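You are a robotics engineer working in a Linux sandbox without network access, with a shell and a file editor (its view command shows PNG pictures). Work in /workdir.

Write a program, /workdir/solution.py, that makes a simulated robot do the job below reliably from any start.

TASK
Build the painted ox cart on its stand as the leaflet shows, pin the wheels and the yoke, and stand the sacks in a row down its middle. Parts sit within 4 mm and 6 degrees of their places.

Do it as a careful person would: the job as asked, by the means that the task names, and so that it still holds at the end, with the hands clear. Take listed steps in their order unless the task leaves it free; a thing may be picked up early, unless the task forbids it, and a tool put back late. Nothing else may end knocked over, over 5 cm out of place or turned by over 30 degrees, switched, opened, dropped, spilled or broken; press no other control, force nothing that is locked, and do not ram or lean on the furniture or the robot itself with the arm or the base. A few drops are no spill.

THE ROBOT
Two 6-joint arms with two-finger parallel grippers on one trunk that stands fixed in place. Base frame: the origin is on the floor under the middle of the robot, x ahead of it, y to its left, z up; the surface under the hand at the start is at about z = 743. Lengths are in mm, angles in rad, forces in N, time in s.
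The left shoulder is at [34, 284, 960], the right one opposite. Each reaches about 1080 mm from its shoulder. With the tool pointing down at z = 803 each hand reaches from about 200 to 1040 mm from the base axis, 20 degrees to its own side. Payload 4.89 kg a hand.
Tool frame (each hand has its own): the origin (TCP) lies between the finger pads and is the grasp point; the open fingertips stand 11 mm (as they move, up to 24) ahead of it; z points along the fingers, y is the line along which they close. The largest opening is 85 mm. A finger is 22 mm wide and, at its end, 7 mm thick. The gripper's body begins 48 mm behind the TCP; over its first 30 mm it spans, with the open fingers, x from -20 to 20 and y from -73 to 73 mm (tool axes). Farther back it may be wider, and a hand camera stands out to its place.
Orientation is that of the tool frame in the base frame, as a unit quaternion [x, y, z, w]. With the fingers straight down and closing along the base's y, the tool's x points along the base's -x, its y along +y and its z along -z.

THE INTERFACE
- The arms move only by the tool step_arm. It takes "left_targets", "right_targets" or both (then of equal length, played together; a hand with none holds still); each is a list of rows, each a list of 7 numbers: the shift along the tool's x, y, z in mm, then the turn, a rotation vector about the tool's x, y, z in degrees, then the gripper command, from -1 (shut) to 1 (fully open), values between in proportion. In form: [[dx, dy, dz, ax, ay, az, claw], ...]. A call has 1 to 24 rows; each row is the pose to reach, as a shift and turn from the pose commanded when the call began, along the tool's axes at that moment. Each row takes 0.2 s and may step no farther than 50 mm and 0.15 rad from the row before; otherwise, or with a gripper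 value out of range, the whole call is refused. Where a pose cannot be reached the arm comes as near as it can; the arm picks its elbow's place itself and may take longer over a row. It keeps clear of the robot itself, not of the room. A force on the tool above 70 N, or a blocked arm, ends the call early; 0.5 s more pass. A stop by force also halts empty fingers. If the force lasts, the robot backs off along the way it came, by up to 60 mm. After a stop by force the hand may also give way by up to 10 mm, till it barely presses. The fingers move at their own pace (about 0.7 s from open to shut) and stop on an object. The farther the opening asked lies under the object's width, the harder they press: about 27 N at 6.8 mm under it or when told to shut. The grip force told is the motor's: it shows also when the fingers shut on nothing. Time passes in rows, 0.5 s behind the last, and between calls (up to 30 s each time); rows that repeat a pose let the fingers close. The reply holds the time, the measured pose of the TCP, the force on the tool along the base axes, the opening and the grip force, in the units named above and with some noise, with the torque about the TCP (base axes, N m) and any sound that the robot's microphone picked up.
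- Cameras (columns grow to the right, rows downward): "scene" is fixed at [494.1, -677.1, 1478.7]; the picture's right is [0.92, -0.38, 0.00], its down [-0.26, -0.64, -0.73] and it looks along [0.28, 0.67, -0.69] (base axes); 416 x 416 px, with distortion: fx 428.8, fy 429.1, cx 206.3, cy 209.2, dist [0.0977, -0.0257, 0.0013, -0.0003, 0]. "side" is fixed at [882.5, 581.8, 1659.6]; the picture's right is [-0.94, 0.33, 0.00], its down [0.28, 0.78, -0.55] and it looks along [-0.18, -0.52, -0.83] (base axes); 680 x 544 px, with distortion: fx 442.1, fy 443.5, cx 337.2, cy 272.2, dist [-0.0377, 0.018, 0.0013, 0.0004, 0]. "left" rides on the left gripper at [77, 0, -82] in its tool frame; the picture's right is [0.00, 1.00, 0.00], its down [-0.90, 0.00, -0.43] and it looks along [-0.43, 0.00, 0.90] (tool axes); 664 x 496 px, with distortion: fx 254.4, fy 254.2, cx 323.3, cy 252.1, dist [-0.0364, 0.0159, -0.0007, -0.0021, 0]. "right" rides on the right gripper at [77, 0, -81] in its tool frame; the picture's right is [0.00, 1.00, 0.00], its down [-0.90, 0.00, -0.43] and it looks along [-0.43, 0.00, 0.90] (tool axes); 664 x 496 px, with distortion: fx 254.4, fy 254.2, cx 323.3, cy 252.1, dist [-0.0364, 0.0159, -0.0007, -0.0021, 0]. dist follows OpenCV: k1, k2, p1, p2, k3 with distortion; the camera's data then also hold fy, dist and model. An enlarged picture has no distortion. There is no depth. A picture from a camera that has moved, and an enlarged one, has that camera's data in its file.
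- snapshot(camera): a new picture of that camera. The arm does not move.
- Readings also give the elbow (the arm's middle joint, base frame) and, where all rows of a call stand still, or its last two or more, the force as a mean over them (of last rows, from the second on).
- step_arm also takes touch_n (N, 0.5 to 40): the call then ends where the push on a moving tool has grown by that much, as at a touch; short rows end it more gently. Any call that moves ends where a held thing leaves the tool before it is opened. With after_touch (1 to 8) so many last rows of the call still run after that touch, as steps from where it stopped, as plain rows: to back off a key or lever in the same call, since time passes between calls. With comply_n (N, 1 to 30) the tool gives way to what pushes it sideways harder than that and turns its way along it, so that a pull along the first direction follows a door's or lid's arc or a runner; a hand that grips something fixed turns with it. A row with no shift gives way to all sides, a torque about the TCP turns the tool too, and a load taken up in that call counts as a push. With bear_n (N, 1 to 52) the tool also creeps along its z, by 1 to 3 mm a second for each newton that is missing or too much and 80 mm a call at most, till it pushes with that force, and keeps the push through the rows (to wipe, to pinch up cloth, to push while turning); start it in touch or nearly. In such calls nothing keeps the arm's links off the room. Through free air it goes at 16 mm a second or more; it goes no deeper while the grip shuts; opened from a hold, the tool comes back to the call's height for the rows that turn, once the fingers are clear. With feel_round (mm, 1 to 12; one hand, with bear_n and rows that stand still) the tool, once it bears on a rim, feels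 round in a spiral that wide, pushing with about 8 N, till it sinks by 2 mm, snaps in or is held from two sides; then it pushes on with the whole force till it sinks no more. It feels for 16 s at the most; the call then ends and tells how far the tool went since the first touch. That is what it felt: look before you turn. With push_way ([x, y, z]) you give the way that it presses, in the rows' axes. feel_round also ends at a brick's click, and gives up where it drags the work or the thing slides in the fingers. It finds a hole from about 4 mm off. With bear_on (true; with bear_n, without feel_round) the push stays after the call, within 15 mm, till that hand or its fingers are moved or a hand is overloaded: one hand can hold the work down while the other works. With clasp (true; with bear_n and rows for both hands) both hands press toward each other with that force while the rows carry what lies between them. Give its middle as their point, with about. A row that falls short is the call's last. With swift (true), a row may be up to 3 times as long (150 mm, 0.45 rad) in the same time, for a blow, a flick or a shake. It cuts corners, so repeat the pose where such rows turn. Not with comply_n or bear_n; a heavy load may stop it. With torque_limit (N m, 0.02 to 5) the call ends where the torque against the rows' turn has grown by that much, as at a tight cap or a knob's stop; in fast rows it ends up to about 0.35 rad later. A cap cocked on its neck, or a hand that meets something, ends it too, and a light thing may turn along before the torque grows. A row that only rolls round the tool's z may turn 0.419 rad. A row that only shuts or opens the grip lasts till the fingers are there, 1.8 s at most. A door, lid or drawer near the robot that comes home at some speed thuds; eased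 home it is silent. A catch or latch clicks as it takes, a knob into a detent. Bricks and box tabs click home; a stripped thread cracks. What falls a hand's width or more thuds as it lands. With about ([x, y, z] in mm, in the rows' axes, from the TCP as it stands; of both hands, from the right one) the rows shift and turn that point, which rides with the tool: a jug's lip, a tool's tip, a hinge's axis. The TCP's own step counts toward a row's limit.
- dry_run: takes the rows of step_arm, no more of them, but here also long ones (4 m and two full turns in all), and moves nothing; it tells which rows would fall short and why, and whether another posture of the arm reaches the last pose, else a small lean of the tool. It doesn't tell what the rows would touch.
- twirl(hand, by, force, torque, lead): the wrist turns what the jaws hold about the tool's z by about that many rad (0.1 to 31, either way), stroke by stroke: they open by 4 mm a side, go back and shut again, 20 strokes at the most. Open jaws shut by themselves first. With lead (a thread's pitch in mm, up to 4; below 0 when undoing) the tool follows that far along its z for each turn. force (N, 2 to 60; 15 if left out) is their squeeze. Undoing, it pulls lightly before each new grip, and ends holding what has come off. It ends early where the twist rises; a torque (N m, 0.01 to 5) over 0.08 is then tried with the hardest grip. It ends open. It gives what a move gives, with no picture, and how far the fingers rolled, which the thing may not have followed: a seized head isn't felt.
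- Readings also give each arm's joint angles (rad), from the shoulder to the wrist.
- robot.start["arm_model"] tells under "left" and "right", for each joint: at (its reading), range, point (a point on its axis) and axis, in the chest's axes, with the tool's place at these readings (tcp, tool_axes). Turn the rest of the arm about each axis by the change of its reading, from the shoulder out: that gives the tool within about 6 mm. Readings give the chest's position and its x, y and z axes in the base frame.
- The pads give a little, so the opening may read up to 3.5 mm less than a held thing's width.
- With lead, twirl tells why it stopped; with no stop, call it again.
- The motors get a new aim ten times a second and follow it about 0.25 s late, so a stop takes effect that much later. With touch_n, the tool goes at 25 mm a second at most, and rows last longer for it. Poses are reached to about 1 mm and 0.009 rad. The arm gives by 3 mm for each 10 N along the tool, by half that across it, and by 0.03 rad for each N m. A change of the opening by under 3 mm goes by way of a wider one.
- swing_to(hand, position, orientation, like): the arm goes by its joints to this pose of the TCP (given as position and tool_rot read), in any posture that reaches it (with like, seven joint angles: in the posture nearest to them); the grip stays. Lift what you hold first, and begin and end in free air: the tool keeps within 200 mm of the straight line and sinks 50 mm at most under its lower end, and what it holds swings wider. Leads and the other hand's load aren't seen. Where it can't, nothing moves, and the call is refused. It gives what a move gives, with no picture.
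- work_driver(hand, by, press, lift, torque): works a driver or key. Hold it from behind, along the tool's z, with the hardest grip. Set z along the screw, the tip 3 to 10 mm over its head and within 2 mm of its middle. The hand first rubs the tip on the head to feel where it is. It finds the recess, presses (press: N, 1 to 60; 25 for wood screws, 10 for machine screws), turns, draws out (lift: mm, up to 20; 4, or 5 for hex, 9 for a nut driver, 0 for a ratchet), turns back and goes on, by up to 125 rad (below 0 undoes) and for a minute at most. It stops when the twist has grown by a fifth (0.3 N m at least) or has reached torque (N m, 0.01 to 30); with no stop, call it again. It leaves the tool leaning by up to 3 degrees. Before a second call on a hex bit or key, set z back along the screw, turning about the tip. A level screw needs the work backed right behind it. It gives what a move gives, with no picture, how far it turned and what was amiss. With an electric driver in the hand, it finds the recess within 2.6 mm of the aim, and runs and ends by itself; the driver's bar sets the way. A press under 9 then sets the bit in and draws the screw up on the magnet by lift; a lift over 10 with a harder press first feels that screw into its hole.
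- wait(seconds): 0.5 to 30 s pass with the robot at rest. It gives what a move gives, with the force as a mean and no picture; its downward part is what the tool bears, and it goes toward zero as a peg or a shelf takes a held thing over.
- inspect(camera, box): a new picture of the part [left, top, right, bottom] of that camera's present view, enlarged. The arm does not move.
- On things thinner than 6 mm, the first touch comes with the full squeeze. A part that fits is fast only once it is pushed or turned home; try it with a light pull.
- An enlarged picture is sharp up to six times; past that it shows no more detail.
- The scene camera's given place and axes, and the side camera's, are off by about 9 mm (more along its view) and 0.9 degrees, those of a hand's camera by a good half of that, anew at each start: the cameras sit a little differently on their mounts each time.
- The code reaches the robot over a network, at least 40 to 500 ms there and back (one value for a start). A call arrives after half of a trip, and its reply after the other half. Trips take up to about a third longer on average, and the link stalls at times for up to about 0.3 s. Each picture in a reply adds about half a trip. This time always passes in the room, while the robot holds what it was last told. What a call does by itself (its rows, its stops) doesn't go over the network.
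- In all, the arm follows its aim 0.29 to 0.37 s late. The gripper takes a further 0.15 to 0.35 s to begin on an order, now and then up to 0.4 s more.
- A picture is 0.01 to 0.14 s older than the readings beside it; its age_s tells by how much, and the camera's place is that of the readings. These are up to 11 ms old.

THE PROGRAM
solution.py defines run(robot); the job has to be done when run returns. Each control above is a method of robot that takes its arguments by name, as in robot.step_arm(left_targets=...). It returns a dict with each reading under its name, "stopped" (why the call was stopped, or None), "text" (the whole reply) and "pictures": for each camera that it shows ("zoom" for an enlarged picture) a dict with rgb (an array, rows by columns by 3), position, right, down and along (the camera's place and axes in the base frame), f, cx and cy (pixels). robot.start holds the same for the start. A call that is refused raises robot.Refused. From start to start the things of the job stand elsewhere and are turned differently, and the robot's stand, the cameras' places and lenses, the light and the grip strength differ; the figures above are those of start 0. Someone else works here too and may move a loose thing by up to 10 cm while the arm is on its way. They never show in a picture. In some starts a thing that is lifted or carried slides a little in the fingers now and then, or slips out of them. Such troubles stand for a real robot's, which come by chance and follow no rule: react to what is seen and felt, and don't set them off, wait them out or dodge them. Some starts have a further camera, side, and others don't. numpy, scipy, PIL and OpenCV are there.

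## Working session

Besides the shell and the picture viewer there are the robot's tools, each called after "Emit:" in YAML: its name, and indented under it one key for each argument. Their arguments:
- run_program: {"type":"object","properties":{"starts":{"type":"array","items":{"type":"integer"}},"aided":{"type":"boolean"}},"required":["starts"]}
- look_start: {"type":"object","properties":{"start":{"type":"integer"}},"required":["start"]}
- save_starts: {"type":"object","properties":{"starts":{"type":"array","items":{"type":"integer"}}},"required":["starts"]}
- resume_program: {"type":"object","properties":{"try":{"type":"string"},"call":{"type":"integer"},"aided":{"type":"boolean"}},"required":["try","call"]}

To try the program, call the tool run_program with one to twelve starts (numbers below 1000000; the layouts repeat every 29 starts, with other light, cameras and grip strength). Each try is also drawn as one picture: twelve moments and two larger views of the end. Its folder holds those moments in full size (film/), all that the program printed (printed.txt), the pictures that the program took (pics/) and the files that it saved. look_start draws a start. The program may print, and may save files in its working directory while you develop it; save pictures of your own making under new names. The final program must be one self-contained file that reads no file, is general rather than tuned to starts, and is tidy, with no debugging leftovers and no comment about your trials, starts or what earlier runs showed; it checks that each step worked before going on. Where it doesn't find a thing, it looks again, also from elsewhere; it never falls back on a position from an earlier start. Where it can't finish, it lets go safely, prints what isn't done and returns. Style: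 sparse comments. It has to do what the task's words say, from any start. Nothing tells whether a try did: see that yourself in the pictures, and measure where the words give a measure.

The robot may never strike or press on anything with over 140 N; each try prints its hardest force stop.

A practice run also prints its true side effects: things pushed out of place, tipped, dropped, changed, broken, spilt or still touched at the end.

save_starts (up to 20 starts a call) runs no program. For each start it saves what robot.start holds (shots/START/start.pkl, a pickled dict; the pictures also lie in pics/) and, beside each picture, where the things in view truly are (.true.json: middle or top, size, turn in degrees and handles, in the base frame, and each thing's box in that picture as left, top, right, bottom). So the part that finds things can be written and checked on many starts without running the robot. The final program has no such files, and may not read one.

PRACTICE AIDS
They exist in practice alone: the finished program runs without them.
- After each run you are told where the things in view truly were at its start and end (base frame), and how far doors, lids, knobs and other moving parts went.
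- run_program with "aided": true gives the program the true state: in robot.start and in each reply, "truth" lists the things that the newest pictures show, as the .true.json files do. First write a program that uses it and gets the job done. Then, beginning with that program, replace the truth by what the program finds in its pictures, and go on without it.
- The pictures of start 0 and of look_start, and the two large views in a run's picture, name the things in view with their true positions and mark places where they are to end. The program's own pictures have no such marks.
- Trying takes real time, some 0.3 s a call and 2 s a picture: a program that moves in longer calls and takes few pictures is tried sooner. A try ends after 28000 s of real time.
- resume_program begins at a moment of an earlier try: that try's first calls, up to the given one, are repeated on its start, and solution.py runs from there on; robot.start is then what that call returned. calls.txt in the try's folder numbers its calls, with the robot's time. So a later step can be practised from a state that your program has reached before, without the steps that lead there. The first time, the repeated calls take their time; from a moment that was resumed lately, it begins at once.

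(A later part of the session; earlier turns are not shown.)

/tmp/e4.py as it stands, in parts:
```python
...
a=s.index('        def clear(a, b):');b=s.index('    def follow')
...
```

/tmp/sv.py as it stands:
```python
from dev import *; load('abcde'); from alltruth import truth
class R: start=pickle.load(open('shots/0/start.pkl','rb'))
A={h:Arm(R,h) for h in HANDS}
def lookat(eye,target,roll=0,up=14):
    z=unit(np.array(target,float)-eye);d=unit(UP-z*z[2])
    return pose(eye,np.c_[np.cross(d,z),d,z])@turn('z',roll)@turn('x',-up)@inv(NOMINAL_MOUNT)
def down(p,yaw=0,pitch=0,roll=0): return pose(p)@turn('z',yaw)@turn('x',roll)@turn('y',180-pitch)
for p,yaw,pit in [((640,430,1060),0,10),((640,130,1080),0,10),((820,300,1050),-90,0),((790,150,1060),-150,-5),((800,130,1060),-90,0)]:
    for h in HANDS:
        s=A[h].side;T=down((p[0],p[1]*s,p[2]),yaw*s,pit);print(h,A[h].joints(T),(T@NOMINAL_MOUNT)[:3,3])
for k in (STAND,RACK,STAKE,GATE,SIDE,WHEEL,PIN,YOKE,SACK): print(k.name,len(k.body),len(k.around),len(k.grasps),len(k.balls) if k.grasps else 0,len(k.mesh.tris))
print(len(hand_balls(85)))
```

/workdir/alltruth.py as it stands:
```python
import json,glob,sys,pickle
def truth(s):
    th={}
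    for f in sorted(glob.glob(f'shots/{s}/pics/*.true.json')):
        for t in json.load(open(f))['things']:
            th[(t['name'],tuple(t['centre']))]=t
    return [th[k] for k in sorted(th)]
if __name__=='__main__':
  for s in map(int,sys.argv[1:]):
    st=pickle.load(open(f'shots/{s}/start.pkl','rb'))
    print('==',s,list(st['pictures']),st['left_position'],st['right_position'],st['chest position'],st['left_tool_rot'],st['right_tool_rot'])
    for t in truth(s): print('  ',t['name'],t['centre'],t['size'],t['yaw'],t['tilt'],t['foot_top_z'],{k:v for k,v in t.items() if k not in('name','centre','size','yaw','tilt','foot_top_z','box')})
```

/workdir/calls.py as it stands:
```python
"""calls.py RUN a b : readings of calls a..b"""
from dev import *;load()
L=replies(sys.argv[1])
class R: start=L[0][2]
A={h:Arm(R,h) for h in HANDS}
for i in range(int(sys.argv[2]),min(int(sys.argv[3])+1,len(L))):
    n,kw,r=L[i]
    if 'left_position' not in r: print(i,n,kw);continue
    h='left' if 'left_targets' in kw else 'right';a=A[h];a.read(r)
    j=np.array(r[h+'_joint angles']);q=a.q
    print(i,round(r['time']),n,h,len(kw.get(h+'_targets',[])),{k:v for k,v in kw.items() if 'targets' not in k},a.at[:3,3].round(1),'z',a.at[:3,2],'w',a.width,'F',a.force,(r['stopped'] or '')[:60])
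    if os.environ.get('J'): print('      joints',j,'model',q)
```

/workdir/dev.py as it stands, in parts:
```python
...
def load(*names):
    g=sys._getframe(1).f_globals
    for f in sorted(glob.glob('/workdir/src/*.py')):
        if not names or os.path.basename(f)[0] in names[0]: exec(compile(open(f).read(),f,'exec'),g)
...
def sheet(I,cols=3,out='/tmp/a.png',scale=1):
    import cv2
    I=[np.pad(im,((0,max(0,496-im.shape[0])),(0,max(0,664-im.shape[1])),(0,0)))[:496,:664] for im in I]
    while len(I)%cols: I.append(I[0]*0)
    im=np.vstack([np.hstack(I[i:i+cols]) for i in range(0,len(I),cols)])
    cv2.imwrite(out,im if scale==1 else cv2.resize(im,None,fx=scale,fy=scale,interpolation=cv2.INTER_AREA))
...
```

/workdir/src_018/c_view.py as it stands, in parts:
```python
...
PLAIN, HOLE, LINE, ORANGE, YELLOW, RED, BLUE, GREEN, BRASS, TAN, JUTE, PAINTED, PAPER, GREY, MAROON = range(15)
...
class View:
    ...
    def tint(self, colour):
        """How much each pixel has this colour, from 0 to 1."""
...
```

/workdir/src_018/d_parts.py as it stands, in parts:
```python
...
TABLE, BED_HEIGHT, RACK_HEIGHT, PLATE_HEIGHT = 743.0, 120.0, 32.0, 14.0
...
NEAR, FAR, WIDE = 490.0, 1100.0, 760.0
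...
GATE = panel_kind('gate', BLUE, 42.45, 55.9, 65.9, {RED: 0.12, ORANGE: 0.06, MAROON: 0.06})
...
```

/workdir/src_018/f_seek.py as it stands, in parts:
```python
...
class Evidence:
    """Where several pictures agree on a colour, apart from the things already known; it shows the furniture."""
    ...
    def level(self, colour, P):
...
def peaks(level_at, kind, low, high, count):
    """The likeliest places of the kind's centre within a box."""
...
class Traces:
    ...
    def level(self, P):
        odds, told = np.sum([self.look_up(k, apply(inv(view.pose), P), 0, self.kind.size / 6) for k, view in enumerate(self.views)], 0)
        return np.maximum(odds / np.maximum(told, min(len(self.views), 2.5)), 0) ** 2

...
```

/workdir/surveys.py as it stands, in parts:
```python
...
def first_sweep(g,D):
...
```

Emit:
run_program:
  starts: [59,60,61,62,63,64,65,66,70,76,79,85]
  aided: true

```text
start 59: the program ran to its end; ended at 1565 s after 541 calls; force stops 0; side effects: none; picture: runs/018_start59/film.png
truly, at the start (base frame, mm): cart stand middle [750.0, 10.0, 803.0], turned -90.0 degrees; painted wheel middle [873.0, 337.0, 816.0], turned -7.0 degrees; brass pin middle [946.0, 121.0, 749.0], turned -175.0 degrees; cart side middle [859.0, 235.0, 791.0], turned -7.0 degrees; cart gate middle [767.0, 293.0, 794.0], turned -97.0 degrees; painted wheel middle [902.0, -304.0, 816.0], turned -169.0 degrees; brass pin middle [747.0, -299.0, 770.0], turned -78.0 degrees; cart side middle [880.0, -204.0, 791.0], turned 12.0 degrees; cart gate middle [793.0, -267.0, 794.0], turned -78.0 degrees; grooved stake middle [725.0, 374.0, 801.0], turned -97.0 degrees; grooved stake middle [706.0, 225.0, 801.0], turned -97.0 degrees; grooved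 stake middle [727.0, -204.0, 801.0], turned 102.0 degrees; grooved stake middle [757.0, -351.0, 801.0], turned 102.0 degrees; ox yoke middle [568.0, 147.0, 756.0], turned -80.0 degrees; brass pin middle [949.0, 46.0, 749.0], turned 33.0 degrees; little coffee sack middle [658.0, -182.0, 784.0], turned 172.0 degrees
truly, at the end (base frame, mm): cart stand middle [750.0, 10.0, 803.0], turned -90.0 degrees; painted wheel middle [805.0, 85.0, 827.0], turned 0.0 degrees; brass pin middle [805.0, 106.0, 829.0], turned 7.0 degrees; cart side middle [805.0, 58.0, 893.0], turned 0.0 degrees; cart gate middle [875.0, 9.0, 896.0], turned 90.0 degrees; painted wheel middle [805.0, -65.0, 828.0], turned -179.0 degrees; brass pin middle [625.0, 10.0, 848.0], turned 16.0 degrees; cart side middle [805.0, -38.0, 893.0], turned 0.0 degrees; cart gate middle [734.0, 10.0, 896.0], turned 90.0 degrees; grooved stake middle [875.0, 58.0, 889.0], turned 180.0 degrees; grooved stake middle [735.0, 58.0, 889.0], turned -90.0 degrees; grooved stake middle [875.0, -38.0, 889.0], turned 89.0 degrees; grooved stake middle [735.0, -38.0, 889.0], turned 1.0 degrees; ox yoke middle [625.0, 10.0, 848.0], turned -90.0 degrees; brass pin middle [805.0, -86.0, 829.0], turned 180.0 degrees; little coffee sack middle [763.0, 9.0, 904.0], turned -157.0 degrees
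The cart is built, pinned and loaded.

start 60: the program ran to its end; ended at 188 s after 61 calls; force stops 0; side effects: none; picture: runs/018_start60/film.png
truly, at the start (base frame, mm): cart stand middle [768.0, 1.0, 803.0], turned -88.0 degrees; painted wheel middle [842.0, 349.0, 816.0], turned 19.0 degrees; brass pin middle [576.0, 101.0, 749.0], turned 40.0 degrees; cart side middle [873.0, 251.0, 791.0], turned 18.0 degrees; cart gate middle [766.0, 263.0, 794.0], turned -72.0 degrees; painted wheel middle [857.0, -325.0, 816.0], turned 177.0 degrees; brass pin middle [550.0, -233.0, 749.0], turned 142.0 degrees; cart side middle [860.0, -223.0, 791.0], turned -2.0 degrees; cart gate middle [760.0, -264.0, 794.0], turned -92.0 degrees; grooved stake middle [693.0, 318.0, 801.0], turned -72.0 degrees; grooved stake middle [740.0, 175.0, 801.0], turned -72.0 degrees; grooved stake middle [712.0, -186.0, 801.0], turned 88.0 degrees; grooved stake middle [705.0, -336.0, 801.0], turned 88.0 degrees; ox yoke middle [606.0, 304.0, 756.0], turned -108.0 degrees; brass pin middle [527.0, 21.0, 749.0], turned 27.0 degrees; little coffee sack middle [597.0, -173.0, 784.0], turned -104.0 degrees
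truly, at the end (base frame, mm): cart stand middle [768.0, 1.0, 803.0], turned -88.0 degrees; painted wheel middle [842.0, 349.0, 816.0], turned 19.0 degrees; brass pin middle [576.0, 101.0, 749.0], turned 40.0 degrees; cart side middle [873.0, 251.0, 791.0], turned 18.0 degrees; cart gate middle [766.0, 263.0, 794.0], turned -72.0 degrees; painted wheel middle [857.0, -325.0, 816.0], turned 177.0 degrees; brass pin middle [550.0, -233.0, 749.0], turned 142.0 degrees; cart side middle [860.0, -223.0, 791.0], turned -2.0 degrees; cart gate middle [760.0, -264.0, 794.0], turned -92.0 degrees; grooved stake middle [693.0, 318.0, 801.0], turned -72.0 degrees; grooved stake middle [740.0, 175.0, 801.0], turned -72.0 degrees; grooved stake middle [712.0, -186.0, 801.0], turned 88.0 degrees; grooved stake middle [705.0, -336.0, 801.0], turned 88.0 degrees; ox yoke middle [606.0, 304.0, 756.0], turned -108.0 degrees; brass pin middle [527.0, 21.0, 749.0], turned 27.0 degrees; little coffee sack middle [597.0, -173.0, 784.0], turned -104.0 degrees
Stopped: the stand, the racks, the leaflet or the table are not found.
Not done: the whole cart

start 61: the program ran to its end; ended at 1498 s after 575 calls; force stops 0; side effects: none; picture: runs/018_start61/film.png
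truly, at the start (base frame, mm): cart stand middle [785.0, -46.0, 803.0], turned -92.0 degrees; painted wheel middle [831.0, 277.0, 816.0], turned 0.0 degrees; brass pin middle [821.0, 102.0, 749.0], turned 93.0 degrees; cart side middle [829.0, 175.0, 791.0], turned 0.0 degrees; cart gate middle [731.0, 221.0, 794.0], turned -90.0 degrees; painted wheel middle [858.0, -370.0, 816.0], turned 174.0 degrees; brass pin middle [710.0, -321.0, 770.0], turned -95.0 degrees; cart side middle [866.0, -268.0, 791.0], turned -5.0 degrees; cart gate middle [764.0, -304.0, 794.0], turned -95.0 degrees; grooved stake middle [680.0, 296.0, 801.0], turned -90.0 degrees; grooved stake middle [679.0, 146.0, 801.0], turned -90.0 degrees; grooved stake middle [719.0, -225.0, 801.0], turned 85.0 degrees; grooved stake middle [706.0, -374.0, 801.0], turned 85.0 degrees; ox yoke middle [591.0, 126.0, 756.0], turned 82.0 degrees; brass pin middle [923.0, 179.0, 749.0], turned 177.0 degrees; little coffee sack middle [587.0, -47.0, 784.0], turned 72.0 degrees
truly, at the end (base frame, mm): cart stand middle [785.0, -46.0, 803.0], turned -92.0 degrees; painted wheel middle [843.0, 27.0, 827.0], turned 178.0 degrees; brass pin middle [836.0, -144.0, 829.0], turned -165.0 degrees; cart side middle [842.0, -1.0, 893.0], turned -2.0 degrees; cart gate middle [910.0, -51.0, 896.0], turned -92.0 degrees; painted wheel middle [837.0, -123.0, 827.0], turned -2.0 degrees; brass pin middle [659.0, -41.0, 848.0], turned -34.0 degrees; cart side middle [838.0, -96.0, 893.0], turned -2.0 degrees; cart gate middle [769.0, -45.0, 896.0], turned -92.0 degrees; grooved stake middle [771.0, 2.0, 889.0], turned -93.0 degrees; grooved stake middle [911.0, -3.0, 889.0], turned 178.0 degrees; grooved stake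 middle [768.0, -93.0, 889.0], turned -1.0 degrees; grooved stake middle [908.0, -99.0, 889.0], turned 88.0 degrees; ox yoke middle [660.0, -41.0, 848.0], turned 88.0 degrees; brass pin middle [843.0, 48.0, 829.0], turned 45.0 degrees; little coffee sack middle [882.0, -50.0, 904.0], turned 52.0 degrees
Trying again: the hand met something on its way to the pin.
Trying again: the hand met something on its way to the pin.
Trying again: left arm: stopped in row 1 (left hand): the held thing left the tool; the commanded pose is now the measured one.
Trying again: the grip on the pin is wrong.
The cart is built, pinned and loaded.

start 62: the program ran to its end; ended at 1273 s after 493 calls; force stops 0; side effects: none; picture: runs/018_start62/film.png
truly, at the start (base frame, mm): cart stand middle [781.0, -33.0, 803.0], turned -88.0 degrees; painted wheel middle [869.0, 290.0, 816.0], turned -7.0 degrees; brass pin middle [608.0, 165.0, 749.0], turned 100.0 degrees; cart side middle [854.0, 189.0, 791.0], turned -8.0 degrees; cart gate middle [763.0, 247.0, 794.0], turned -98.0 degrees; painted wheel middle [911.0, -344.0, 816.0], turned -156.0 degrees; brass pin middle [758.0, -376.0, 770.0], turned -65.0 degrees; cart side middle [866.0, -252.0, 791.0], turned 25.0 degrees; cart gate middle [796.0, -334.0, 794.0], turned -65.0 degrees; grooved stake middle [721.0, 328.0, 801.0], turned -98.0 degrees; grooved stake middle [701.0, 179.0, 801.0], turned -98.0 degrees; grooved stake middle [717.0, -288.0, 801.0], turned 115.0 degrees; grooved stake middle [781.0, -424.0, 801.0], turned 115.0 degrees; ox yoke middle [574.0, -9.0, 756.0], turned -87.0 degrees; brass pin middle [631.0, 248.0, 749.0], turned -25.0 degrees; little coffee sack middle [612.0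, -219.0, 784.0], turned 172.0 degrees
truly, at the end (base frame, mm): cart stand middle [781.0, -33.0, 803.0], turned -88.0 degrees; painted wheel middle [834.0, 44.0, 827.0], turned 2.0 degrees; brass pin middle [834.0, 65.0, 829.0], turned -27.0 degrees; cart side middle [834.0, 17.0, 893.0], turned 2.0 degrees; cart gate middle [766.0, -33.0, 896.0], turned 92.0 degrees; painted wheel middle [839.0, -106.0, 827.0], turned -178.0 degrees; brass pin middle [656.0, -37.0, 848.0], turned 1.0 degrees; cart side middle [838.0, -80.0, 893.0], turned 2.0 degrees; cart gate middle [906.0, -29.0, 896.0], turned 92.0 degrees; grooved stake middle [765.0, 14.0, 889.0], turned -88.0 degrees; grooved stake middle [905.0, 19.0, 889.0], turned -178.0 degrees; grooved stake middle [908.0, -77.0, 889.0], turned 92.0 degrees; grooved stake middle [768.0, -82.0, 889.0], turned 2.0 degrees; ox yoke middle [656.0, -37.0, 848.0], turned -88.0 degrees; brass pin middle [839.0, -128.0, 829.0], turned -161.0 degrees; little coffee sack middle [837.0, -32.0, 904.0], turned 170.0 degrees
The cart is built, pinned and loaded.

start 63: the program ran to its end; ended at 1264 s after 514 calls; force stops 0; side effects: none; picture: runs/018_start63/film.png
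truly, at the start (base frame, mm): cart stand middle [773.0, -23.0, 803.0], turned -89.0 degrees; painted wheel middle [831.0, 260.0, 816.0], turned 1.0 degrees; brass pin middle [752.0, 320.0, 749.0], turned 107.0 degrees; cart side middle [831.0, 157.0, 791.0], turned 1.0 degrees; cart gate middle [732.0, 201.0, 794.0], turned -89.0 degrees; painted wheel middle [824.0, -325.0, 816.0], turned -172.0 degrees; brass pin middle [669.0, -313.0, 770.0], turned -81.0 degrees; cart side middle [807.0, -224.0, 791.0], turned 9.0 degrees; cart gate middle [717.0, -283.0, 794.0], turned -81.0 degrees; grooved stake middle [680.0, 275.0, 801.0], turned -89.0 degrees; grooved stake middle [681.0, 125.0, 801.0], turned -89.0 degrees; grooved stake middle [654.0, -217.0, 801.0], turned 99.0 degrees; grooved stake middle [677.0, -365.0, 801.0], turned 99.0 degrees; ox yoke middle [581.0, 239.0, 756.0], turned -123.0 degrees; brass pin middle [584.0, 86.0, 749.0], turned 86.0 degrees; little coffee sack middle [574.0, 3.0, 784.0], turned -158.0 degrees
truly, at the end (base frame, mm): cart stand middle [774.0, -23.0, 803.0], turned -89.0 degrees; painted wheel middle [828.0, 53.0, 827.0], turned 1.0 degrees; brass pin middle [827.0, 73.0, 829.0], turned -1.0 degrees; cart side middle [829.0, 25.0, 893.0], turned 1.0 degrees; cart gate middle [758.0, -24.0, 896.0], turned -89.0 degrees; painted wheel middle [830.0, -98.0, 827.0], turned -179.0 degrees; brass pin middle [830.0, -119.0, 829.0], turned -164.0 degrees; cart side middle [829.0, -71.0, 893.0], turned 1.0 degrees; cart gate middle [899.0, -22.0, 896.0], turned 91.0 degrees; grooved stake middle [758.0, 24.0, 889.0], turned -91.0 degrees; grooved stake middle [759.0, -72.0, 889.0], turned 1.0 degrees; grooved stake middle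 [898.0, 26.0, 889.0], turned -179.0 degrees; grooved stake middle [899.0, -70.0, 889.0], turned 91.0 degrees; ox yoke middle [649.0, -25.0, 848.0], turned -89.0 degrees; brass pin middle [649.0, -25.0, 848.0], turned -15.0 degrees; little coffee sack middle [872.0, -21.0, 904.0], turned -178.0 degrees
The cart is built, pinned and loaded.

start 64: the program ran to its end; ended at 1383 s after 528 calls; force stops 0; side effects: none; picture: runs/018_start64/film.png
truly, at the start (base frame, mm): cart stand middle [750.0, 110.0, 803.0], turned -90.0 degrees; painted wheel middle [832.0, 412.0, 816.0], turned 1.0 degrees; brass pin middle [699.0, 492.0, 749.0], turned 123.0 degrees; cart side middle [830.0, 310.0, 791.0], turned 0.0 degrees; cart gate middle [732.0, 355.0, 794.0], turned -90.0 degrees; painted wheel middle [875.0, -212.0, 816.0], turned 179.0 degrees; brass pin middle [724.0, -174.0, 770.0], turned -91.0 degrees; cart side middle [875.0, -109.0, 791.0], turned -1.0 degrees; cart gate middle [777.0, -153.0, 794.0], turned -91.0 degrees; grooved stake middle [680.0, 430.0, 801.0], turned -90.0 degrees; grooved stake middle [680.0, 280.0, 801.0], turned -90.0 degrees; grooved stake middle [726.0, -77.0, 801.0], turned 89.0 degrees; grooved stake middle [723.0, -227.0, 801.0], turned 89.0 degrees; ox yoke middle [594.0, 403.0, 756.0], turned -106.0 degrees; brass pin middle [718.0, 242.0, 749.0], turned 75.0 degrees; little coffee sack middle [544.0, 159.0, 784.0], turned 111.0 degrees
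truly, at the end (base frame, mm): cart stand middle [750.0, 110.0, 803.0], turned -90.0 degrees; painted wheel middle [805.0, 185.0, 827.0], turned 0.0 degrees; brass pin middle [805.0, 206.0, 829.0], turned 30.0 degrees; cart side middle [806.0, 158.0, 893.0], turned 0.0 degrees; cart gate middle [735.0, 109.0, 896.0], turned 90.0 degrees; painted wheel middle [805.0, 35.0, 827.0], turned 0.0 degrees; brass pin middle [625.0, 110.0, 848.0], turned -1.0 degrees; cart side middle [806.0, 62.0, 893.0], turned 0.0 degrees; cart gate middle [875.0, 110.0, 896.0], turned -90.0 degrees; grooved stake middle [875.0, 158.0, 889.0], turned -180.0 degrees; grooved stake middle [735.0, 158.0, 889.0], turned -90.0 degrees; grooved stake middle [875.0, 62.0, 889.0], turned 90.0 degrees; grooved stake middle [735.0, 62.0, 889.0], turned 0.0 degrees; ox yoke middle [625.0, 109.0, 848.0], turned 90.0 degrees; brass pin middle [805.0, 14.0, 829.0], turned -164.0 degrees; little coffee sack middle [764.0, 110.0, 904.0], turned 125.0 degrees
The cart is built, pinned and loaded.

start 65: the program ran to its end; ended at 1648 s after 570 calls; force stops 0; side effects: none; picture: runs/018_start65/film.png
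truly, at the start (base frame, mm): cart stand middle [796.0, 52.0, 803.0], turned -87.0 degrees; painted wheel middle [835.0, 383.0, 816.0], turned -3.0 degrees; brass pin middle [606.0, 3.0, 749.0], turned -87.0 degrees; cart side middle [827.0, 281.0, 791.0], turned -4.0 degrees; cart gate middle [732.0, 332.0, 794.0], turned -94.0 degrees; painted wheel middle [894.0, -253.0, 816.0], turned -172.0 degrees; brass pin middle [739.0, -240.0, 770.0], turned -82.0 degrees; cart side middle [878.0, -152.0, 791.0], turned 8.0 degrees; cart gate middle [788.0, -210.0, 794.0], turned -82.0 degrees; grooved stake middle [684.0, 410.0, 801.0], turned -94.0 degrees; grooved stake middle [675.0, 260.0, 801.0], turned -94.0 degrees; grooved stake middle [725.0, -144.0, 801.0], turned 98.0 degrees; grooved stake middle [747.0, -292.0, 801.0], turned 98.0 degrees; ox yoke middle [588.0, 423.0, 756.0], turned 105.0 degrees; brass pin middle [872.0, 196.0, 749.0], turned 75.0 degrees; little coffee sack middle [596.0, -117.0, 784.0], turned 17.0 degrees
truly, at the end (base frame, mm): cart stand middle [796.0, 52.0, 803.0], turned -87.0 degrees; painted wheel middle [846.0, 130.0, 827.0], turned 3.0 degrees; brass pin middle [856.0, -40.0, 829.0], turned -154.0 degrees; cart side middle [848.0, 102.0, 893.0], turned 3.0 degrees; cart gate middle [920.0, 58.0, 896.0], turned 93.0 degrees; painted wheel middle [855.0, -20.0, 827.0], turned -178.0 degrees; brass pin middle [671.0, 44.0, 848.0], turned -12.0 degrees; cart side middle [853.0, 7.0, 893.0], turned 3.0 degrees; cart gate middle [781.0, 50.0, 896.0], turned 94.0 degrees; grooved stake middle [918.0, 107.0, 889.0], turned -176.0 degrees; grooved stake middle [778.0, 98.0, 889.0], turned -87.0 degrees; grooved stake middle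 [923.0, 11.0, 889.0], turned 94.0 degrees; grooved stake middle [784.0, 3.0, 889.0], turned 4.0 degrees; ox yoke middle [671.0, 44.0, 848.0], turned 93.0 degrees; brass pin middle [845.0, 151.0, 829.0], turned 20.0 degrees; little coffee sack middle [893.0, 58.0, 904.0], turned 43.0 degrees
Trying again: the grip on the pin is wrong.
Trying again: left arm: stopped in row 4 (left hand): the held thing left the tool; the commanded pose is now the measured one.
The cart is built, pinned and loaded.

start 66: the program ran to its end; ended at 1241 s after 509 calls; force stops 0; side effects: none; picture: runs/018_start66/film.png
truly, at the start (base frame, mm): cart stand middle [799.0, 13.0, 803.0], turned -91.0 degrees; painted wheel middle [866.0, 331.0, 816.0], turned 3.0 degrees; brass pin middle [551.0, 226.0, 749.0], turned -79.0 degrees; cart side middle [869.0, 229.0, 791.0], turned 2.0 degrees; cart gate middle [769.0, 269.0, 794.0], turned -88.0 degrees; painted wheel middle [870.0, -290.0, 816.0], turned 174.0 degrees; brass pin middle [722.0, -240.0, 770.0], turned -95.0 degrees; cart side middle [878.0, -187.0, 791.0], turned -5.0 degrees; cart gate middle [776.0, -223.0, 794.0], turned -95.0 degrees; grooved stake middle [714.0, 342.0, 801.0], turned -88.0 degrees; grooved stake middle [720.0, 192.0, 801.0], turned -88.0 degrees; grooved stake middle [731.0, -144.0, 801.0], turned 85.0 degrees; grooved stake middle [717.0, -293.0, 801.0], turned 85.0 degrees; ox yoke middle [619.0, 233.0, 756.0], turned -91.0 degrees; brass pin middle [566.0, 153.0, 749.0], turned 80.0 degrees; little coffee sack middle [582.0, 57.0, 784.0], turned 117.0 degrees
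truly, at the end (base frame, mm): cart stand middle [767.0, 16.0, 803.0], turned -91.0 degrees; painted wheel middle [824.0, 90.0, 827.0], turned -1.0 degrees; brass pin middle [820.0, -81.0, 829.0], turned -177.0 degrees; cart side middle [824.0, 63.0, 893.0], turned -1.0 degrees; cart gate middle [892.0, 13.0, 896.0], turned 89.0 degrees; painted wheel middle [821.0, -60.0, 827.0], turned -1.0 degrees; brass pin middle [642.0, 18.0, 848.0], turned -2.0 degrees; cart side middle [822.0, -33.0, 893.0], turned -1.0 degrees; cart gate middle [752.0, 16.0, 896.0], turned -91.0 degrees; grooved stake middle [893.0, 61.0, 889.0], turned 179.0 degrees; grooved stake middle [753.0, 64.0, 889.0], turned -91.0 degrees; grooved stake middle [751.0, -32.0, 889.0], turned -2.0 degrees; grooved stake middle [891.0, -34.0, 889.0], turned 89.0 degrees; ox yoke middle [642.0, 18.0, 848.0], turned -91.0 degrees; brass pin middle [824.0, 111.0, 829.0], turned -18.0 degrees; little coffee sack middle [865.0, 14.0, 904.0], turned 133.0 degrees
The cart is built, pinned and loaded.

start 70: the program ran to its end; ended at 1562 s after 627 calls; force stops 0; side effects: none; picture: runs/018_start70/film.png
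truly, at the start (base frame, mm): cart stand middle [693.0, -90.0, 803.0], turned 84.0 degrees; painted wheel middle [831.0, 213.0, 816.0], turned 1.0 degrees; brass pin middle [695.0, 306.0, 749.0], turned -2.0 degrees; cart side middle [830.0, 110.0, 791.0], turned 0.0 degrees; cart gate middle [732.0, 155.0, 794.0], turned -90.0 degrees; painted wheel middle [902.0, -415.0, 816.0], turned 177.0 degrees; brass pin middle [753.0, -372.0, 770.0], turned -93.0 degrees; cart side middle [906.0, -312.0, 791.0], turned -3.0 degrees; cart gate middle [806.0, -352.0, 794.0], turned -93.0 degrees; grooved stake middle [680.0, 230.0, 801.0], turned -90.0 degrees; grooved stake middle [680.0, 80.0, 801.0], turned -90.0 degrees; grooved stake middle [757.0, -275.0, 801.0], turned 87.0 degrees; grooved stake middle [750.0, -425.0, 801.0], turned 87.0 degrees; ox yoke middle [584.0, 198.0, 756.0], turned -104.0 degrees; brass pin middle [896.0, 290.0, 749.0], turned -6.0 degrees; little coffee sack middle [660.0, -285.0, 784.0], turned -7.0 degrees
truly, at the end (base frame, mm): cart stand middle [693.0, -90.0, 803.0], turned 84.0 degrees; painted wheel middle [645.0, -10.0, 827.0], turned 173.0 degrees; brass pin middle [647.0, 11.0, 829.0], turned 11.0 degrees; cart side middle [634.0, -132.0, 893.0], turned -6.0 degrees; cart gate middle [569.0, -77.0, 896.0], turned -95.0 degrees; painted wheel middle [631.0, -159.0, 827.0], turned 174.0 degrees; brass pin middle [629.0, -180.0, 829.0], turned -6.0 degrees; cart side middle [643.0, -37.0, 893.0], turned -5.0 degrees; cart gate middle [707.0, -91.0, 896.0], turned 85.0 degrees; grooved stake middle [573.0, -30.0, 889.0], turned -95.0 degrees; grooved stake middle [564.0, -125.0, 889.0], turned -6.0 degrees; grooved stake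 middle [703.0, -139.0, 889.0], turned 84.0 degrees; grooved stake middle [712.0, -43.0, 889.0], turned 174.0 degrees; ox yoke middle [818.0, -102.0, 848.0], turned -96.0 degrees; brass pin middle [817.0, -102.0, 848.0], turned -29.0 degrees; little coffee sack middle [596.0, -81.0, 904.0], turned -8.0 degrees
Trying again: left arm: stopped in row 17 (left hand): the held thing left the tool; the commanded pose is now the measured one.
Trying again: the grip on the side is wrong.
The cart is built, pinned and loaded.

start 76: the program ran to its end; ended at 1443 s after 530 calls; force stops 0; side effects: none; picture: runs/018_start76/film.png
truly, at the start (base frame, mm): cart stand middle [833.0, -40.0, 803.0], turned -85.0 degrees; painted wheel middle [846.0, 289.0, 816.0], turned -3.0 degrees; brass pin middle [598.0, 1.0, 749.0], turned 177.0 degrees; cart side middle [838.0, 187.0, 791.0], turned -3.0 degrees; cart gate middle [743.0, 238.0, 794.0], turned -93.0 degrees; painted wheel middle [831.0, -383.0, 816.0], turned 160.0 degrees; brass pin middle [700.0, -299.0, 770.0], turned -110.0 degrees; cart side middle [864.0, -286.0, 791.0], turned -20.0 degrees; cart gate middle [756.0, -296.0, 794.0], turned -110.0 degrees; grooved stake middle [695.0, 316.0, 801.0], turned -93.0 degrees; grooved stake middle [686.0, 166.0, 801.0], turned -93.0 degrees; grooved stake middle [733.0, -208.0, 801.0], turned 70.0 degrees; grooved stake middle [682.0, -349.0, 801.0], turned 70.0 degrees; ox yoke middle [586.0, 306.0, 756.0], turned 110.0 degrees; brass pin middle [563.0, -123.0, 749.0], turned 75.0 degrees; little coffee sack middle [631.0, -73.0, 784.0], turned -133.0 degrees
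truly, at the end (base frame, mm): cart stand middle [795.0, -23.0, 803.0], turned -86.0 degrees; painted wheel middle [845.0, 56.0, 827.0], turned -176.0 degrees; brass pin middle [844.0, 77.0, 829.0], turned 7.0 degrees; cart side middle [847.0, 28.0, 893.0], turned 4.0 degrees; cart gate middle [921.0, -14.0, 896.0], turned 94.0 degrees; painted wheel middle [855.0, -94.0, 827.0], turned -177.0 degrees; brass pin middle [856.0, -115.0, 829.0], turned 169.0 degrees; cart side middle [854.0, -66.0, 893.0], turned 4.0 degrees; cart gate middle [780.0, -23.0, 896.0], turned -86.0 degrees; grooved stake middle [777.0, 24.0, 889.0], turned -86.0 degrees; grooved stake middle [917.0, 33.0, 889.0], turned -176.0 degrees; grooved stake middle [784.0, -71.0, 889.0], turned 4.0 degrees; grooved stake middle [923.0, -62.0, 889.0], turned 94.0 degrees; ox yoke middle [671.0, -31.0, 848.0], turned 94.0 degrees; brass pin middle [671.0, -31.0, 848.0], turned 80.0 degrees; little coffee sack middle [892.0, -16.0, 904.0], turned -150.0 degrees
The cart is built, pinned and loaded.

start 79: the program ran to its end; ended at 2304 s after 821 calls; force stops 0; side effects: cart sack1 is still touched; picture: runs/018_start79/film.png
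truly, at the start (base frame, mm): cart stand middle [777.0, 1.0, 803.0], turned -94.0 degrees; painted wheel middle [882.0, 353.0, 816.0], turned 12.0 degrees; brass pin middle [614.0, 325.0, 749.0], turned 12.0 degrees; cart side middle [900.0, 252.0, 791.0], turned 11.0 degrees; cart gate middle [795.0, 277.0, 794.0], turned -79.0 degrees; painted wheel middle [865.0, -308.0, 816.0], turned 179.0 degrees; brass pin middle [714.0, -272.0, 770.0], turned -90.0 degrees; cart side middle [864.0, -206.0, 791.0], turned 0.0 degrees; cart gate middle [766.0, -250.0, 794.0], turned -90.0 degrees; grooved stake middle [730.0, 341.0, 801.0], turned -79.0 degrees; grooved stake middle [759.0, 193.0, 801.0], turned -79.0 degrees; grooved stake middle [714.0, -175.0, 801.0], turned 90.0 degrees; grooved stake middle [713.0, -325.0, 801.0], turned 90.0 degrees; ox yoke middle [608.0, 213.0, 756.0], turned 143.0 degrees; brass pin middle [899.0, 196.0, 770.0], turned -140.0 degrees; little coffee sack middle [562.0, -71.0, 784.0], turned 133.0 degrees
truly, at the end (base frame, mm): cart stand middle [777.0, 1.0, 803.0], turned -94.0 degrees; painted wheel middle [837.0, 72.0, 827.0], turned -5.0 degrees; brass pin middle [826.0, -98.0, 829.0], turned 144.0 degrees; cart side middle [829.0, -50.0, 893.0], turned -4.0 degrees; cart gate middle [762.0, 3.0, 896.0], turned -94.0 degrees; painted wheel middle [827.0, -77.0, 827.0], turned -4.0 degrees; brass pin middle [652.0, 10.0, 848.0], turned -19.0 degrees; cart side middle [835.0, 46.0, 893.0], turned -4.0 degrees; cart gate middle [902.0, -7.0, 896.0], turned 86.0 degrees; grooved stake middle [905.0, 41.0, 889.0], turned 176.0 degrees; grooved stake middle [765.0, 50.0, 889.0], turned -93.0 degrees; grooved stake middle [759.0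, -45.0, 889.0], turned -4.0 degrees; grooved stake middle [898.0, -55.0, 889.0], turned 86.0 degrees; ox yoke middle [652.0, 10.0, 848.0], turned 86.0 degrees; brass pin middle [838.0, 93.0, 829.0], turned 11.0 degrees; little coffee sack middle [789.0, 1.0, 1007.0], turned 153.0 degrees
Trying again: the gate cannot be put there as it is held.
Trying again: left arm: stopped in row 16 (left hand): the held thing left the tool; the commanded pose is now the measured one.
Trying again: no way is found to bring a side to its place.
Trying again: no way is found to bring a side to its place.
Trying again: the pin is not where it was.
TIME CAP

start 85: the program ran to its end; ended at 1510 s after 584 calls; force stops 0; side effects: none; picture: runs/018_start85/film.png
truly, at the start (base frame, mm): cart stand middle [784.0, 27.0, 803.0], turned -89.0 degrees; painted wheel middle [832.0, 312.0, 816.0], turned 1.0 degrees; brass pin middle [590.0, 188.0, 749.0], turned -31.0 degrees; cart side middle [830.0, 210.0, 791.0], turned 0.0 degrees; cart gate middle [732.0, 255.0, 794.0], turned -90.0 degrees; painted wheel middle [823.0, -259.0, 816.0], turned 179.0 degrees; brass pin middle [671.0, -223.0, 770.0], turned -90.0 degrees; cart side middle [822.0, -157.0, 791.0], turned 0.0 degrees; cart gate middle [724.0, -201.0, 794.0], turned -90.0 degrees; grooved stake middle [680.0, 330.0, 801.0], turned -90.0 degrees; grooved stake middle [680.0, 180.0, 801.0], turned -90.0 degrees; grooved stake middle [672.0, -126.0, 801.0], turned 90.0 degrees; grooved stake middle [671.0, -276.0, 801.0], turned 90.0 degrees; ox yoke middle [623.0, 338.0, 756.0], turned -95.0 degrees; brass pin middle [922.0, 183.0, 749.0], turned -150.0 degrees; little coffee sack middle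 [556.0, 21.0, 784.0], turned 74.0 degrees
truly, at the end (base frame, mm): cart stand middle [784.0, 27.0, 803.0], turned -89.0 degrees; painted wheel middle [838.0, 103.0, 827.0], turned 2.0 degrees; brass pin middle [841.0, -69.0, 829.0], turned 165.0 degrees; cart side middle [837.0, 75.0, 893.0], turned 1.0 degrees; cart gate middle [769.0, 27.0, 896.0], turned -89.0 degrees; painted wheel middle [841.0, -47.0, 827.0], turned -179.0 degrees; brass pin middle [659.0, 24.0, 848.0], turned 32.0 degrees; cart side middle [841.0, -20.0, 893.0], turned 1.0 degrees; cart gate middle [909.0, 29.0, 896.0], turned -89.0 degrees; grooved stake middle [908.0, 77.0, 889.0], turned -178.0 degrees; grooved stake middle [768.0, 74.0, 889.0], turned -89.0 degrees; grooved stake middle [770.0, -22.0, 889.0], turned 3.0 degrees; grooved stake middle [910.0, -19.0, 889.0], turned 91.0 degrees; ox yoke middle [659.0, 24.0, 848.0], turned 91.0 degrees; brass pin middle [837.0, 124.0, 829.0], turned 17.0 degrees; little coffee sack middle [797.0, 27.0, 904.0], turned 100.0 degrees
Trying again: the grip on the pin is wrong.
The cart is built, pinned and loaded.
```

```bash
cd /workdir; cat /tmp/states.txt; grep -c . /tmp/mp500.txt; grep -v " ok " /tmp/mp500.txt | cut -c1-400; echo; cut -c1-400 runs/018_start60/notes.txt; for s in 59 61 62 63 64 65 66 70 76 79 85; do echo $s $(grep -E " (table|leaflet) " runs/018_start$s/notes.txt | cut -c1-150) $(tail -1 runs/018_start$s/notes.txt); done
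```

```text
runs/017_start26 sacks 546 34 137
runs/017_start28 sacks 597 40 163
runs/017_start50 sacks 488 33 97
runs/017_start22 sacks 393 29 68
runs/017_start23 sacks 455 29 88
runs/017_start24 sacks 456 32 71
runs/017_start25 sacks 410 28 76
runs/017_start30 sacks 458 32 84
70
510 L7 wheel FAIL 656s cpu238 [[839 236 797.] z[-0  0.8 -0.6]] take:lRESCUE letgo [[ 573 -250 748.] z[1 0 0.1]] take:rRESCUE letgo [[ 846 -452 749.] z[0 1 0.1]] take:rRESCUE letgo [[ 750 -452 749.] z[-0  1  0.1]] take:rRESCUE letgo [[ 751 -451 750.] z[-0  1  0.1]]
526 L15 gate FAIL 801s cpu138 [[771 233 797.] z[ 0.6 -0.3 0.7]] [[772 233 797.] z[ 0.6 -0.3 0.7]] [[772 233 797.] z[ 0.6 -0.3 0.7]] [[772 233 797.] z[ 0.6 -0.3 0.7]] [[772 233 797.] z[ 0.6 -0.3 0.7]] [[773 233 797.] z[ 0.6 -0.3 0.7]] [[773 233 797.] z[ 0.6 -0.3 0.7]] [[774 233 797.] z[ 0.6 -0.3 0.7]] [[776 233 797.] z[ 0.6 -0.3 0.7]] [[778 233 797.] z[ 0.6 -0.3 0.7]] [[778 233 797.] z[ 0.6 -0.3 0.
534 L20 wheel FAIL 594s cpu391 [[733 117 808.] z[ 0 1 -0.]] take:rd put [[ 760 -530 748.] z[-0 0 1.]] take:rd put [[ 647 -530 748.] z[-0 -0 1.]] take:rd put [[ 590 -450 748.] z[-0 -0 1.]] take:rd put [[ 590 -450 748.] z[-0 -0 1.]]
542 L27 sack FAIL 736s cpu196 [[800 21 894.] z[ 0 -0.7 0.7]] [[792 21 892.] z[ 0 -0.8 0.6]] [[797 21 893.] z[-0 -0.8 0.6]] [[799 21 893.] z[-0 -0.8 0.6]] [[800 22 893.] z[ 0 -0.8 0.6]] [[800 22 894.] z[-0 -0.8 0.6]] [[800 21 893.] z[ 0 -0.8 0.6]] [[800 22 894.] z[-0 -0.8 0.6]] [[800 21 893.] z[ 0 -0.8 0.6]] [[800 22 894.] z[-0 -0.8 0.6]] [[800 21 893.] z[ 0 -0.8 0.6]] [[800 22 894.] z[-0 -0.8 0.6]
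560 L23 wheel FAIL 100s cpu21 [[853 366 785.] z[ 0 -0.6 -0.8]] take:ld hand hand hand hand letgo [[631 530 677.] z[ 0 -1 -0.1]] !{'the right arm is in the way': 4}
563 L6 stake FAIL 785s cpu91 [[798 242 753.] z[-1 -0.2 0 ]] [[798 242 753.] z[-1 -0.2 0 ]] [[798 242 753.] z[-1 -0.2 0 ]] [[798 242 753.] z[-1 -0.2 0 ]] [[798 242 753.] z[-1 -0.2 0 ]] [[798 242 753.] z[-1 -0.2 0 ]] [[798 242 753.] z[-1 -0.2 0 ]] [[798 242 753.] z[-1 -0.2 0 ]] [[798 242 753.] z[-1 -0.2 0 ]] [[798 242 753.] z[-1 -0.2 0 ]] [[798 242 753.] z[-1 -0.2 0 ]] [[798 242 753.] z[-1 -0.2 0 ]]
566 L17 sack FAIL 222s cpu74 [[792 82 894.] z[-0.1 -0.7 0.7]] [[787 84 893.] z[-0.1 -0.7 0.7]] [[789 84 895.] z[-0.1 -0.8 0.6]] [[789 84 895.] z[-0.1 -0.8 0.6]] [[789 84 895.] z[-0.1 -0.8 0.6]] [[789 84 895.] z[-0.1 -0.8 0.6]] [[788 84 895.] z[-0.1 -0.8 0.6]] [[788 84 895.] z[-0.1 -0.8 0.6]] [[788 84 895.] z[-0.1 -0.8 0.6]] [[788 84 895.] z[-0.1 -0.8 0.6]] [[788 84 895.] z[-0.1 -0.8 0.6]] [[788 84

20 42s large [0.25 0.27 0.29 0.29 0.39 0.41 0.65 0.65 0.91 0.91]
20 42s large [0.1 0.18 0.2 0.23 0.24]
40 93s large [0.29 0.29 0.3 0.37 0.68 0.68 0.68 0.91 0.91 0.91]
40 93s large [0.13 0.13 0.16 0.17 0.22]
60 155s large [0.25 0.26 0.66 0.66 0.66 0.66 0.9 0.9 0.9 0.91]
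60 155s large [0.1 0.1 0.15 0.17 0.21]
61 188s END real 472 cpu 45
59 40 115s leaflet [[0.89 [1009 7.23]] [0.46 [1007 71]] [0.47 [1006 116]] [0.42 [1004 161]] [0.44 [1014 -135]] [0.42 [1012 -85]]] 40 115s table [0.69 0.7 0.71 0.72 0.72 0.81 0.81 0.89 0.89] [531 8.72] 0.01 541 1565s END real 2273 cpu 130
61 20 42s leaflet [[0.88 [968 56]] [0.39 [956 208]] [0.5 [959 165]] [0.48 [963 120]] [0.88 [968 57]] [0.38 [980 -81]]] 20 42s table [0.61 0.62 0.62 0.62 0.69 0.71 0.72 0.75 0.85] [529 -39] -0.02 575 1498s END real 2449 cpu 174
62 20 46s leaflet [[0.91 [1015 -40]] [0.51 [1015 -4.2]] [0.48 [1015 33]] [0.45 [1015 -134]] [0.53 [1015 -53]] [0.45 [1015 70]]] 20 46s table [0.65 0.66 0.69 0.69 0.71 0.72 0.73 0.76 0.88] [531 -40] 0.04 493 1273s END real 2012 cpu 92
63 20 43s leaflet [[0.91 [953 -44]] [0.41 [960 -181]] [0.45 [950 21.93]] [0.41 [957 -129]] [0.43 [955 -85]] [0.48 [948 64]]] 20 43s table [0.62 0.65 0.65 0.66 0.7 0.7 0.72 0.75 0.86] [531 -41] -0.01 514 1264s END real 2085 cpu 127
64 20 43s leaflet [[0.88 [997 -6.58]] [0.46 [999 29.36]] [0.37 [1002 68]] [0.47 [1011 -11.59]] [0.41 [1004 101]] [0.41 [994 -55]]] 20 43s table [0.63 0.69 0.69 0.71 0.72 0.73 0.75 0.81 0.86] [529 108] 0.03 528 1383s END real 2281 cpu 125
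65 20 49s leaflet [[0.79 [1017 74]] [0.39 [1015 139]] [0.31 [1015 169]] [0.44 [1014 228]] [0.37 [1018 -11.34]] [0.35 [1017 40]]] 20 49s table [0.61 0.63 0.66 0.68 0.7 0.73 0.81 0.86 0.86] [532 58] -0.01 570 1648s END real 2585 cpu 184
66 20 44s leaflet [[0.85 [1016 -0.86]] [0.48 [1017 62]] [0.38 [1017 95]] [0.43 [1016 -48]] [0.41 [1018 145]] [0.85 [1016 -0.86]]] 20 44s table [0.65 0.65 0.66 0.66 0.71 0.73 0.8 0.91 0.91] [530 10.42] -0.05 509 1241s END real 1866 cpu 98
70 20 41s leaflet [[0.8 [1003 -79]] [0.43 [1004 -13.79]] [0.4 [1002 -169]] [0.43 [1002 -222]] [0.42 [1004 -44]] [0.39 [1001 -223]]] 20 41s table [0.66 0.67 0.69 0.69 0.7 0.75 0.78 0.79 0.89] [530 -91] -0.01 627 1562s END real 2797 cpu 347
76 20 46s leaflet [[0.81 [1012 -24.79]] [0.38 [1010 35]] [0.34 [1007 129]] [0.29 [1009 76]] [0.36 [1044 -31]] [0.27 [1039 56]]] 20 46s table [0.66 0.67 0.67 0.72 0.74 0.76 0.77 0.8 0.92] [530 -39] 0.01 530 1443s END real 2365 cpu 137
79 20 46s leaflet [[0.88 [1014 -1.11]] [0.49 [1015 60]] [0.42 [1016 102]] [0.45 [1017 152]] [0.42 [1013 -87]] [0.45 [1014 -48]]] 20 46s table [0.65 0.65 0.65 0.65 0.66 0.75 0.8 0.91 0.91] [529 11.33] 0.01 821 2304s END real 3294 cpu 224
85 20 43s leaflet [[0.87 [973 109]] [0.46 [971 174]] [0.41 [976 23.81]] [0.55 [969 217]] [0.38 [977 -5.69]] [0.46 [975 61]]] 20 43s table [0.61 0.62 0.64 0.64 0.69 0.72 0.76 0.88 0.88] [531 9.83] -0 584 1510s END real 2341 cpu 149
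```

```bash
cd /workdir; cat surveys.py | head -40; cat /tmp/sv2.py; cat pp.py; ./py pp.py runs/018_start60 2 4 6 8 10 12 2>&1 | tail -3; ./py calls.py runs/018_start60 0 20 | cut -c1-150
```

```text
"""sv.py RUNDIRS: survey views of runs (first sweep) -> (builder, views)"""
from dev import *; import cv2
def first_sweep(g,D):
    f=open(D+'/replies00.pkl','rb');start=pickle.load(f)[2]
    class R: pass
    R.start=start;B=g['Builder'](R);V=[]
    while len(V)<8:
        name,kw,r=pickle.load(f)
        if name=='step_arm':
            for a in B.arms: a.read(r)
        elif name=='snapshot':
            p=r['pictures'][kw['camera']];p['rgb']=cv2.imdecode(p['rgb'],1);v=g['View'](p,B.arms[kw['camera']=='right'].camera);v.blockers=[s for a in B.arms for s in a.solids()];V.append(v)
        else: break
    B.balance(V);return B,V
from surveys import *; load()
from alltruth import truth
N=[]
def note(*a):
    if a[0] in('large','table','furniture','leaflet'): N.append(a)
for D in sys.argv[1:]:
    N.clear();t0=time.time();B,V=first_sweep(globals(),D);ok=B.find_furniture(V);s=int(D.split('start')[1])%29;T=truth_things(globals(),s)[0].at
    d={a[0]:a for a in N[::-1]};print(D[5:],ok,'off',untwist(inv(T)@B.stand.at)[[0,1,5]].round(1),'large',np.round(d['large'][1][-3:],2),'furn',np.round(np.array(d['furniture'][1])[[0,1,7]],2),'table',(np.round(d['table'][1][::-1][:5],2),d['table'][2].round()) if 'table' in d else None,'leaf',round(max(k[0] for k in d['leaflet'][1]),2) if 'leaflet' in d else None,int(time.time()-t0),flush=True)
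"""pp.py RUN calls... : pictures at these calls"""
from dev import *; import cv2
R=replies(sys.argv[1],False);I=[]
for n in map(int,sys.argv[2:]):
    k=n
    while not R[k][2]['pictures']: k+=1
    for name,p in R[k][2]['pictures'].items():
        im=cv2.imdecode(p['rgb'],1)[...,::-1].copy();cv2.putText(im,f'{k} {name}',(4,16),0,.55,(0,255,0),2);I.append(im)
sheet(I,2 if len(I) in(2,4) else 3,scale=1 if len(I)<5 else .75)
0 0 start right 0 {} [ 568.  -311.2 1100.7] z [ 0.  0. -1.] w 84.9 F [-0.2  0.4  0.1] 
1 3 step_arm right 10 {} [ 519.8 -500.9 1060.2] z [ 0.17  0.   -0.99] w 84.9 F [-0.3  1.2 -0.4] 
2 5 step_arm left 7 {} [ 640.2  130.1 1050.3] z [ 0.17 -0.   -0.99] w 85.2 F [-0.5  0.2  0.3] 
3 snapshot {'camera': 'left'}
4 10 step_arm left 24 {} [ 784.7  129.1 1051.4] z [ 0.08  0.04 -1.  ] w 85.2 F [ 0.2 -0.5  0.4] 
5 12 step_arm left 4 {} [ 789.6  129.6 1050.2] z [ 0.08  0.05 -1.  ] w 85.2 F [0.8 0.1 0.5] 
6 snapshot {'camera': 'left'}
7 16 step_arm left 14 {} [ 800.4  330.2 1049.7] z [ 0.  0. -1.] w 85.2 F [-0.1 -0.5 -0.3] 
8 snapshot {'camera': 'left'}
9 20 step_arm left 18 {} [ 619.8  450.1 1049.8] z [ 0.17 -0.   -0.99] w 85.2 F [-1.   0.4 -0.5] 
10 snapshot {'camera': 'left'}
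11 23 step_arm left 8 {} [ 520.2  499.3 1060.9] z [ 0.17  0.01 -0.99] w 85.2 F [0.2 0.5 0.1] 
12 27 step_arm right 18 {} [ 641.  -129.4 1049.7] z [ 0.18 -0.   -0.98] w 84.9 F [ 0.2 -0.3  0.2] 
13 snapshot {'camera': 'right'}
14 33 step_arm right 24 {} [ 784.5 -128.9 1050.3] z [ 0.08 -0.04 -1.  ] w 84.9 F [-0.6 -0.2 -0.1] 
15 34 step_arm right 4 {} [ 790.  -129.8 1049.2] z [ 0.08 -0.04 -1.  ] w 84.9 F [-0.2 -0.4  0.5] 
16 snapshot {'camera': 'right'}
17 38 step_arm right 14 {} [ 799.4 -330.1 1050. ] z [-0.  0. -1.] w 84.9 F [-0.1  0.5  0.1] 
18 snapshot {'camera': 'right'}
19 42 step_arm right 18 {} [ 620.7 -450.5 1051.4] z [ 0.17 -0.   -0.98] w 84.9 F [-0.4 -0.5 -0.1] 
20 snapshot {'camera': 'right'}
```

View /tmp/a.png

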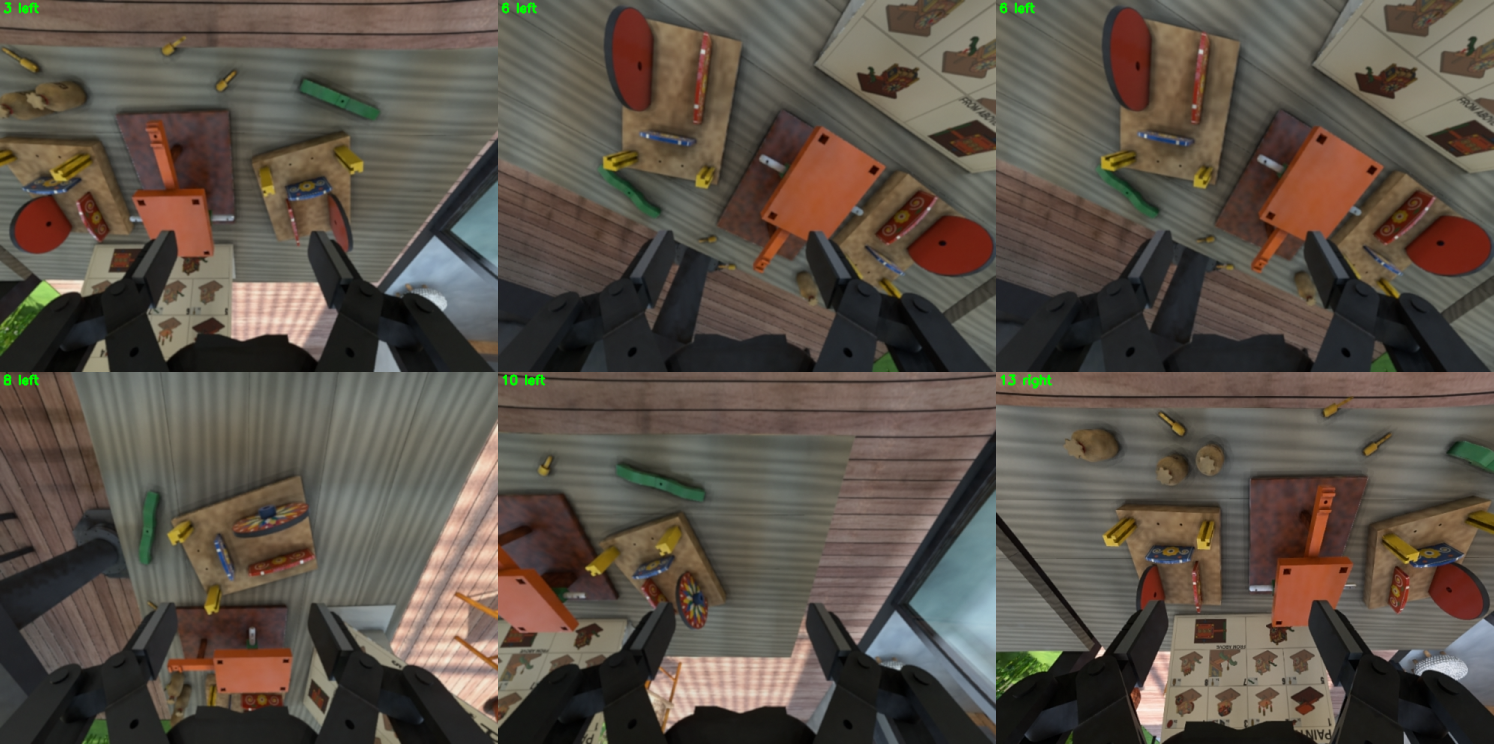

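```bash
cd /workdir; cat > /tmp/d1.py <<'E'
from surveys import *; load()
def note(*a): print(*a)
B,V=first_sweep(globals(),'runs/018_start60');print([a.camera.white for a in B.arms])
ev=Evidence(V,[])
print(peaks(lambda P:ev.level(BLUE,P),GATE,(NEAR,0,TABLE+35),(FAR,WIDE,TABLE+75),8))
import cv2
I=[np.dstack([v.tint(BLUE)*255]*3).astype(np.uint8)//2+(v.rgb[...,::-1]//2).clip(0,127).astype(np.uint8) for v in V[:6]];sheet(I,3,scale=.75)
E
./py /tmp/d1.py
```

```text
[array([1.04, 1.03, 0.93], dtype=float32), array([1.03, 1.02, 0.95], dtype=float32)]
[[1054.93  692.17  798.36]
 [ 978.59  748.15  808.54]
 [ 892.07  687.08  798.36]
 [ 775.01  274.83  808.54]
 [ 744.47  605.65  788.18]
 [ 851.35  346.08  803.45]
 [ 500.18   81.43  808.54]
 [ 500.18  234.12  798.36]]
```

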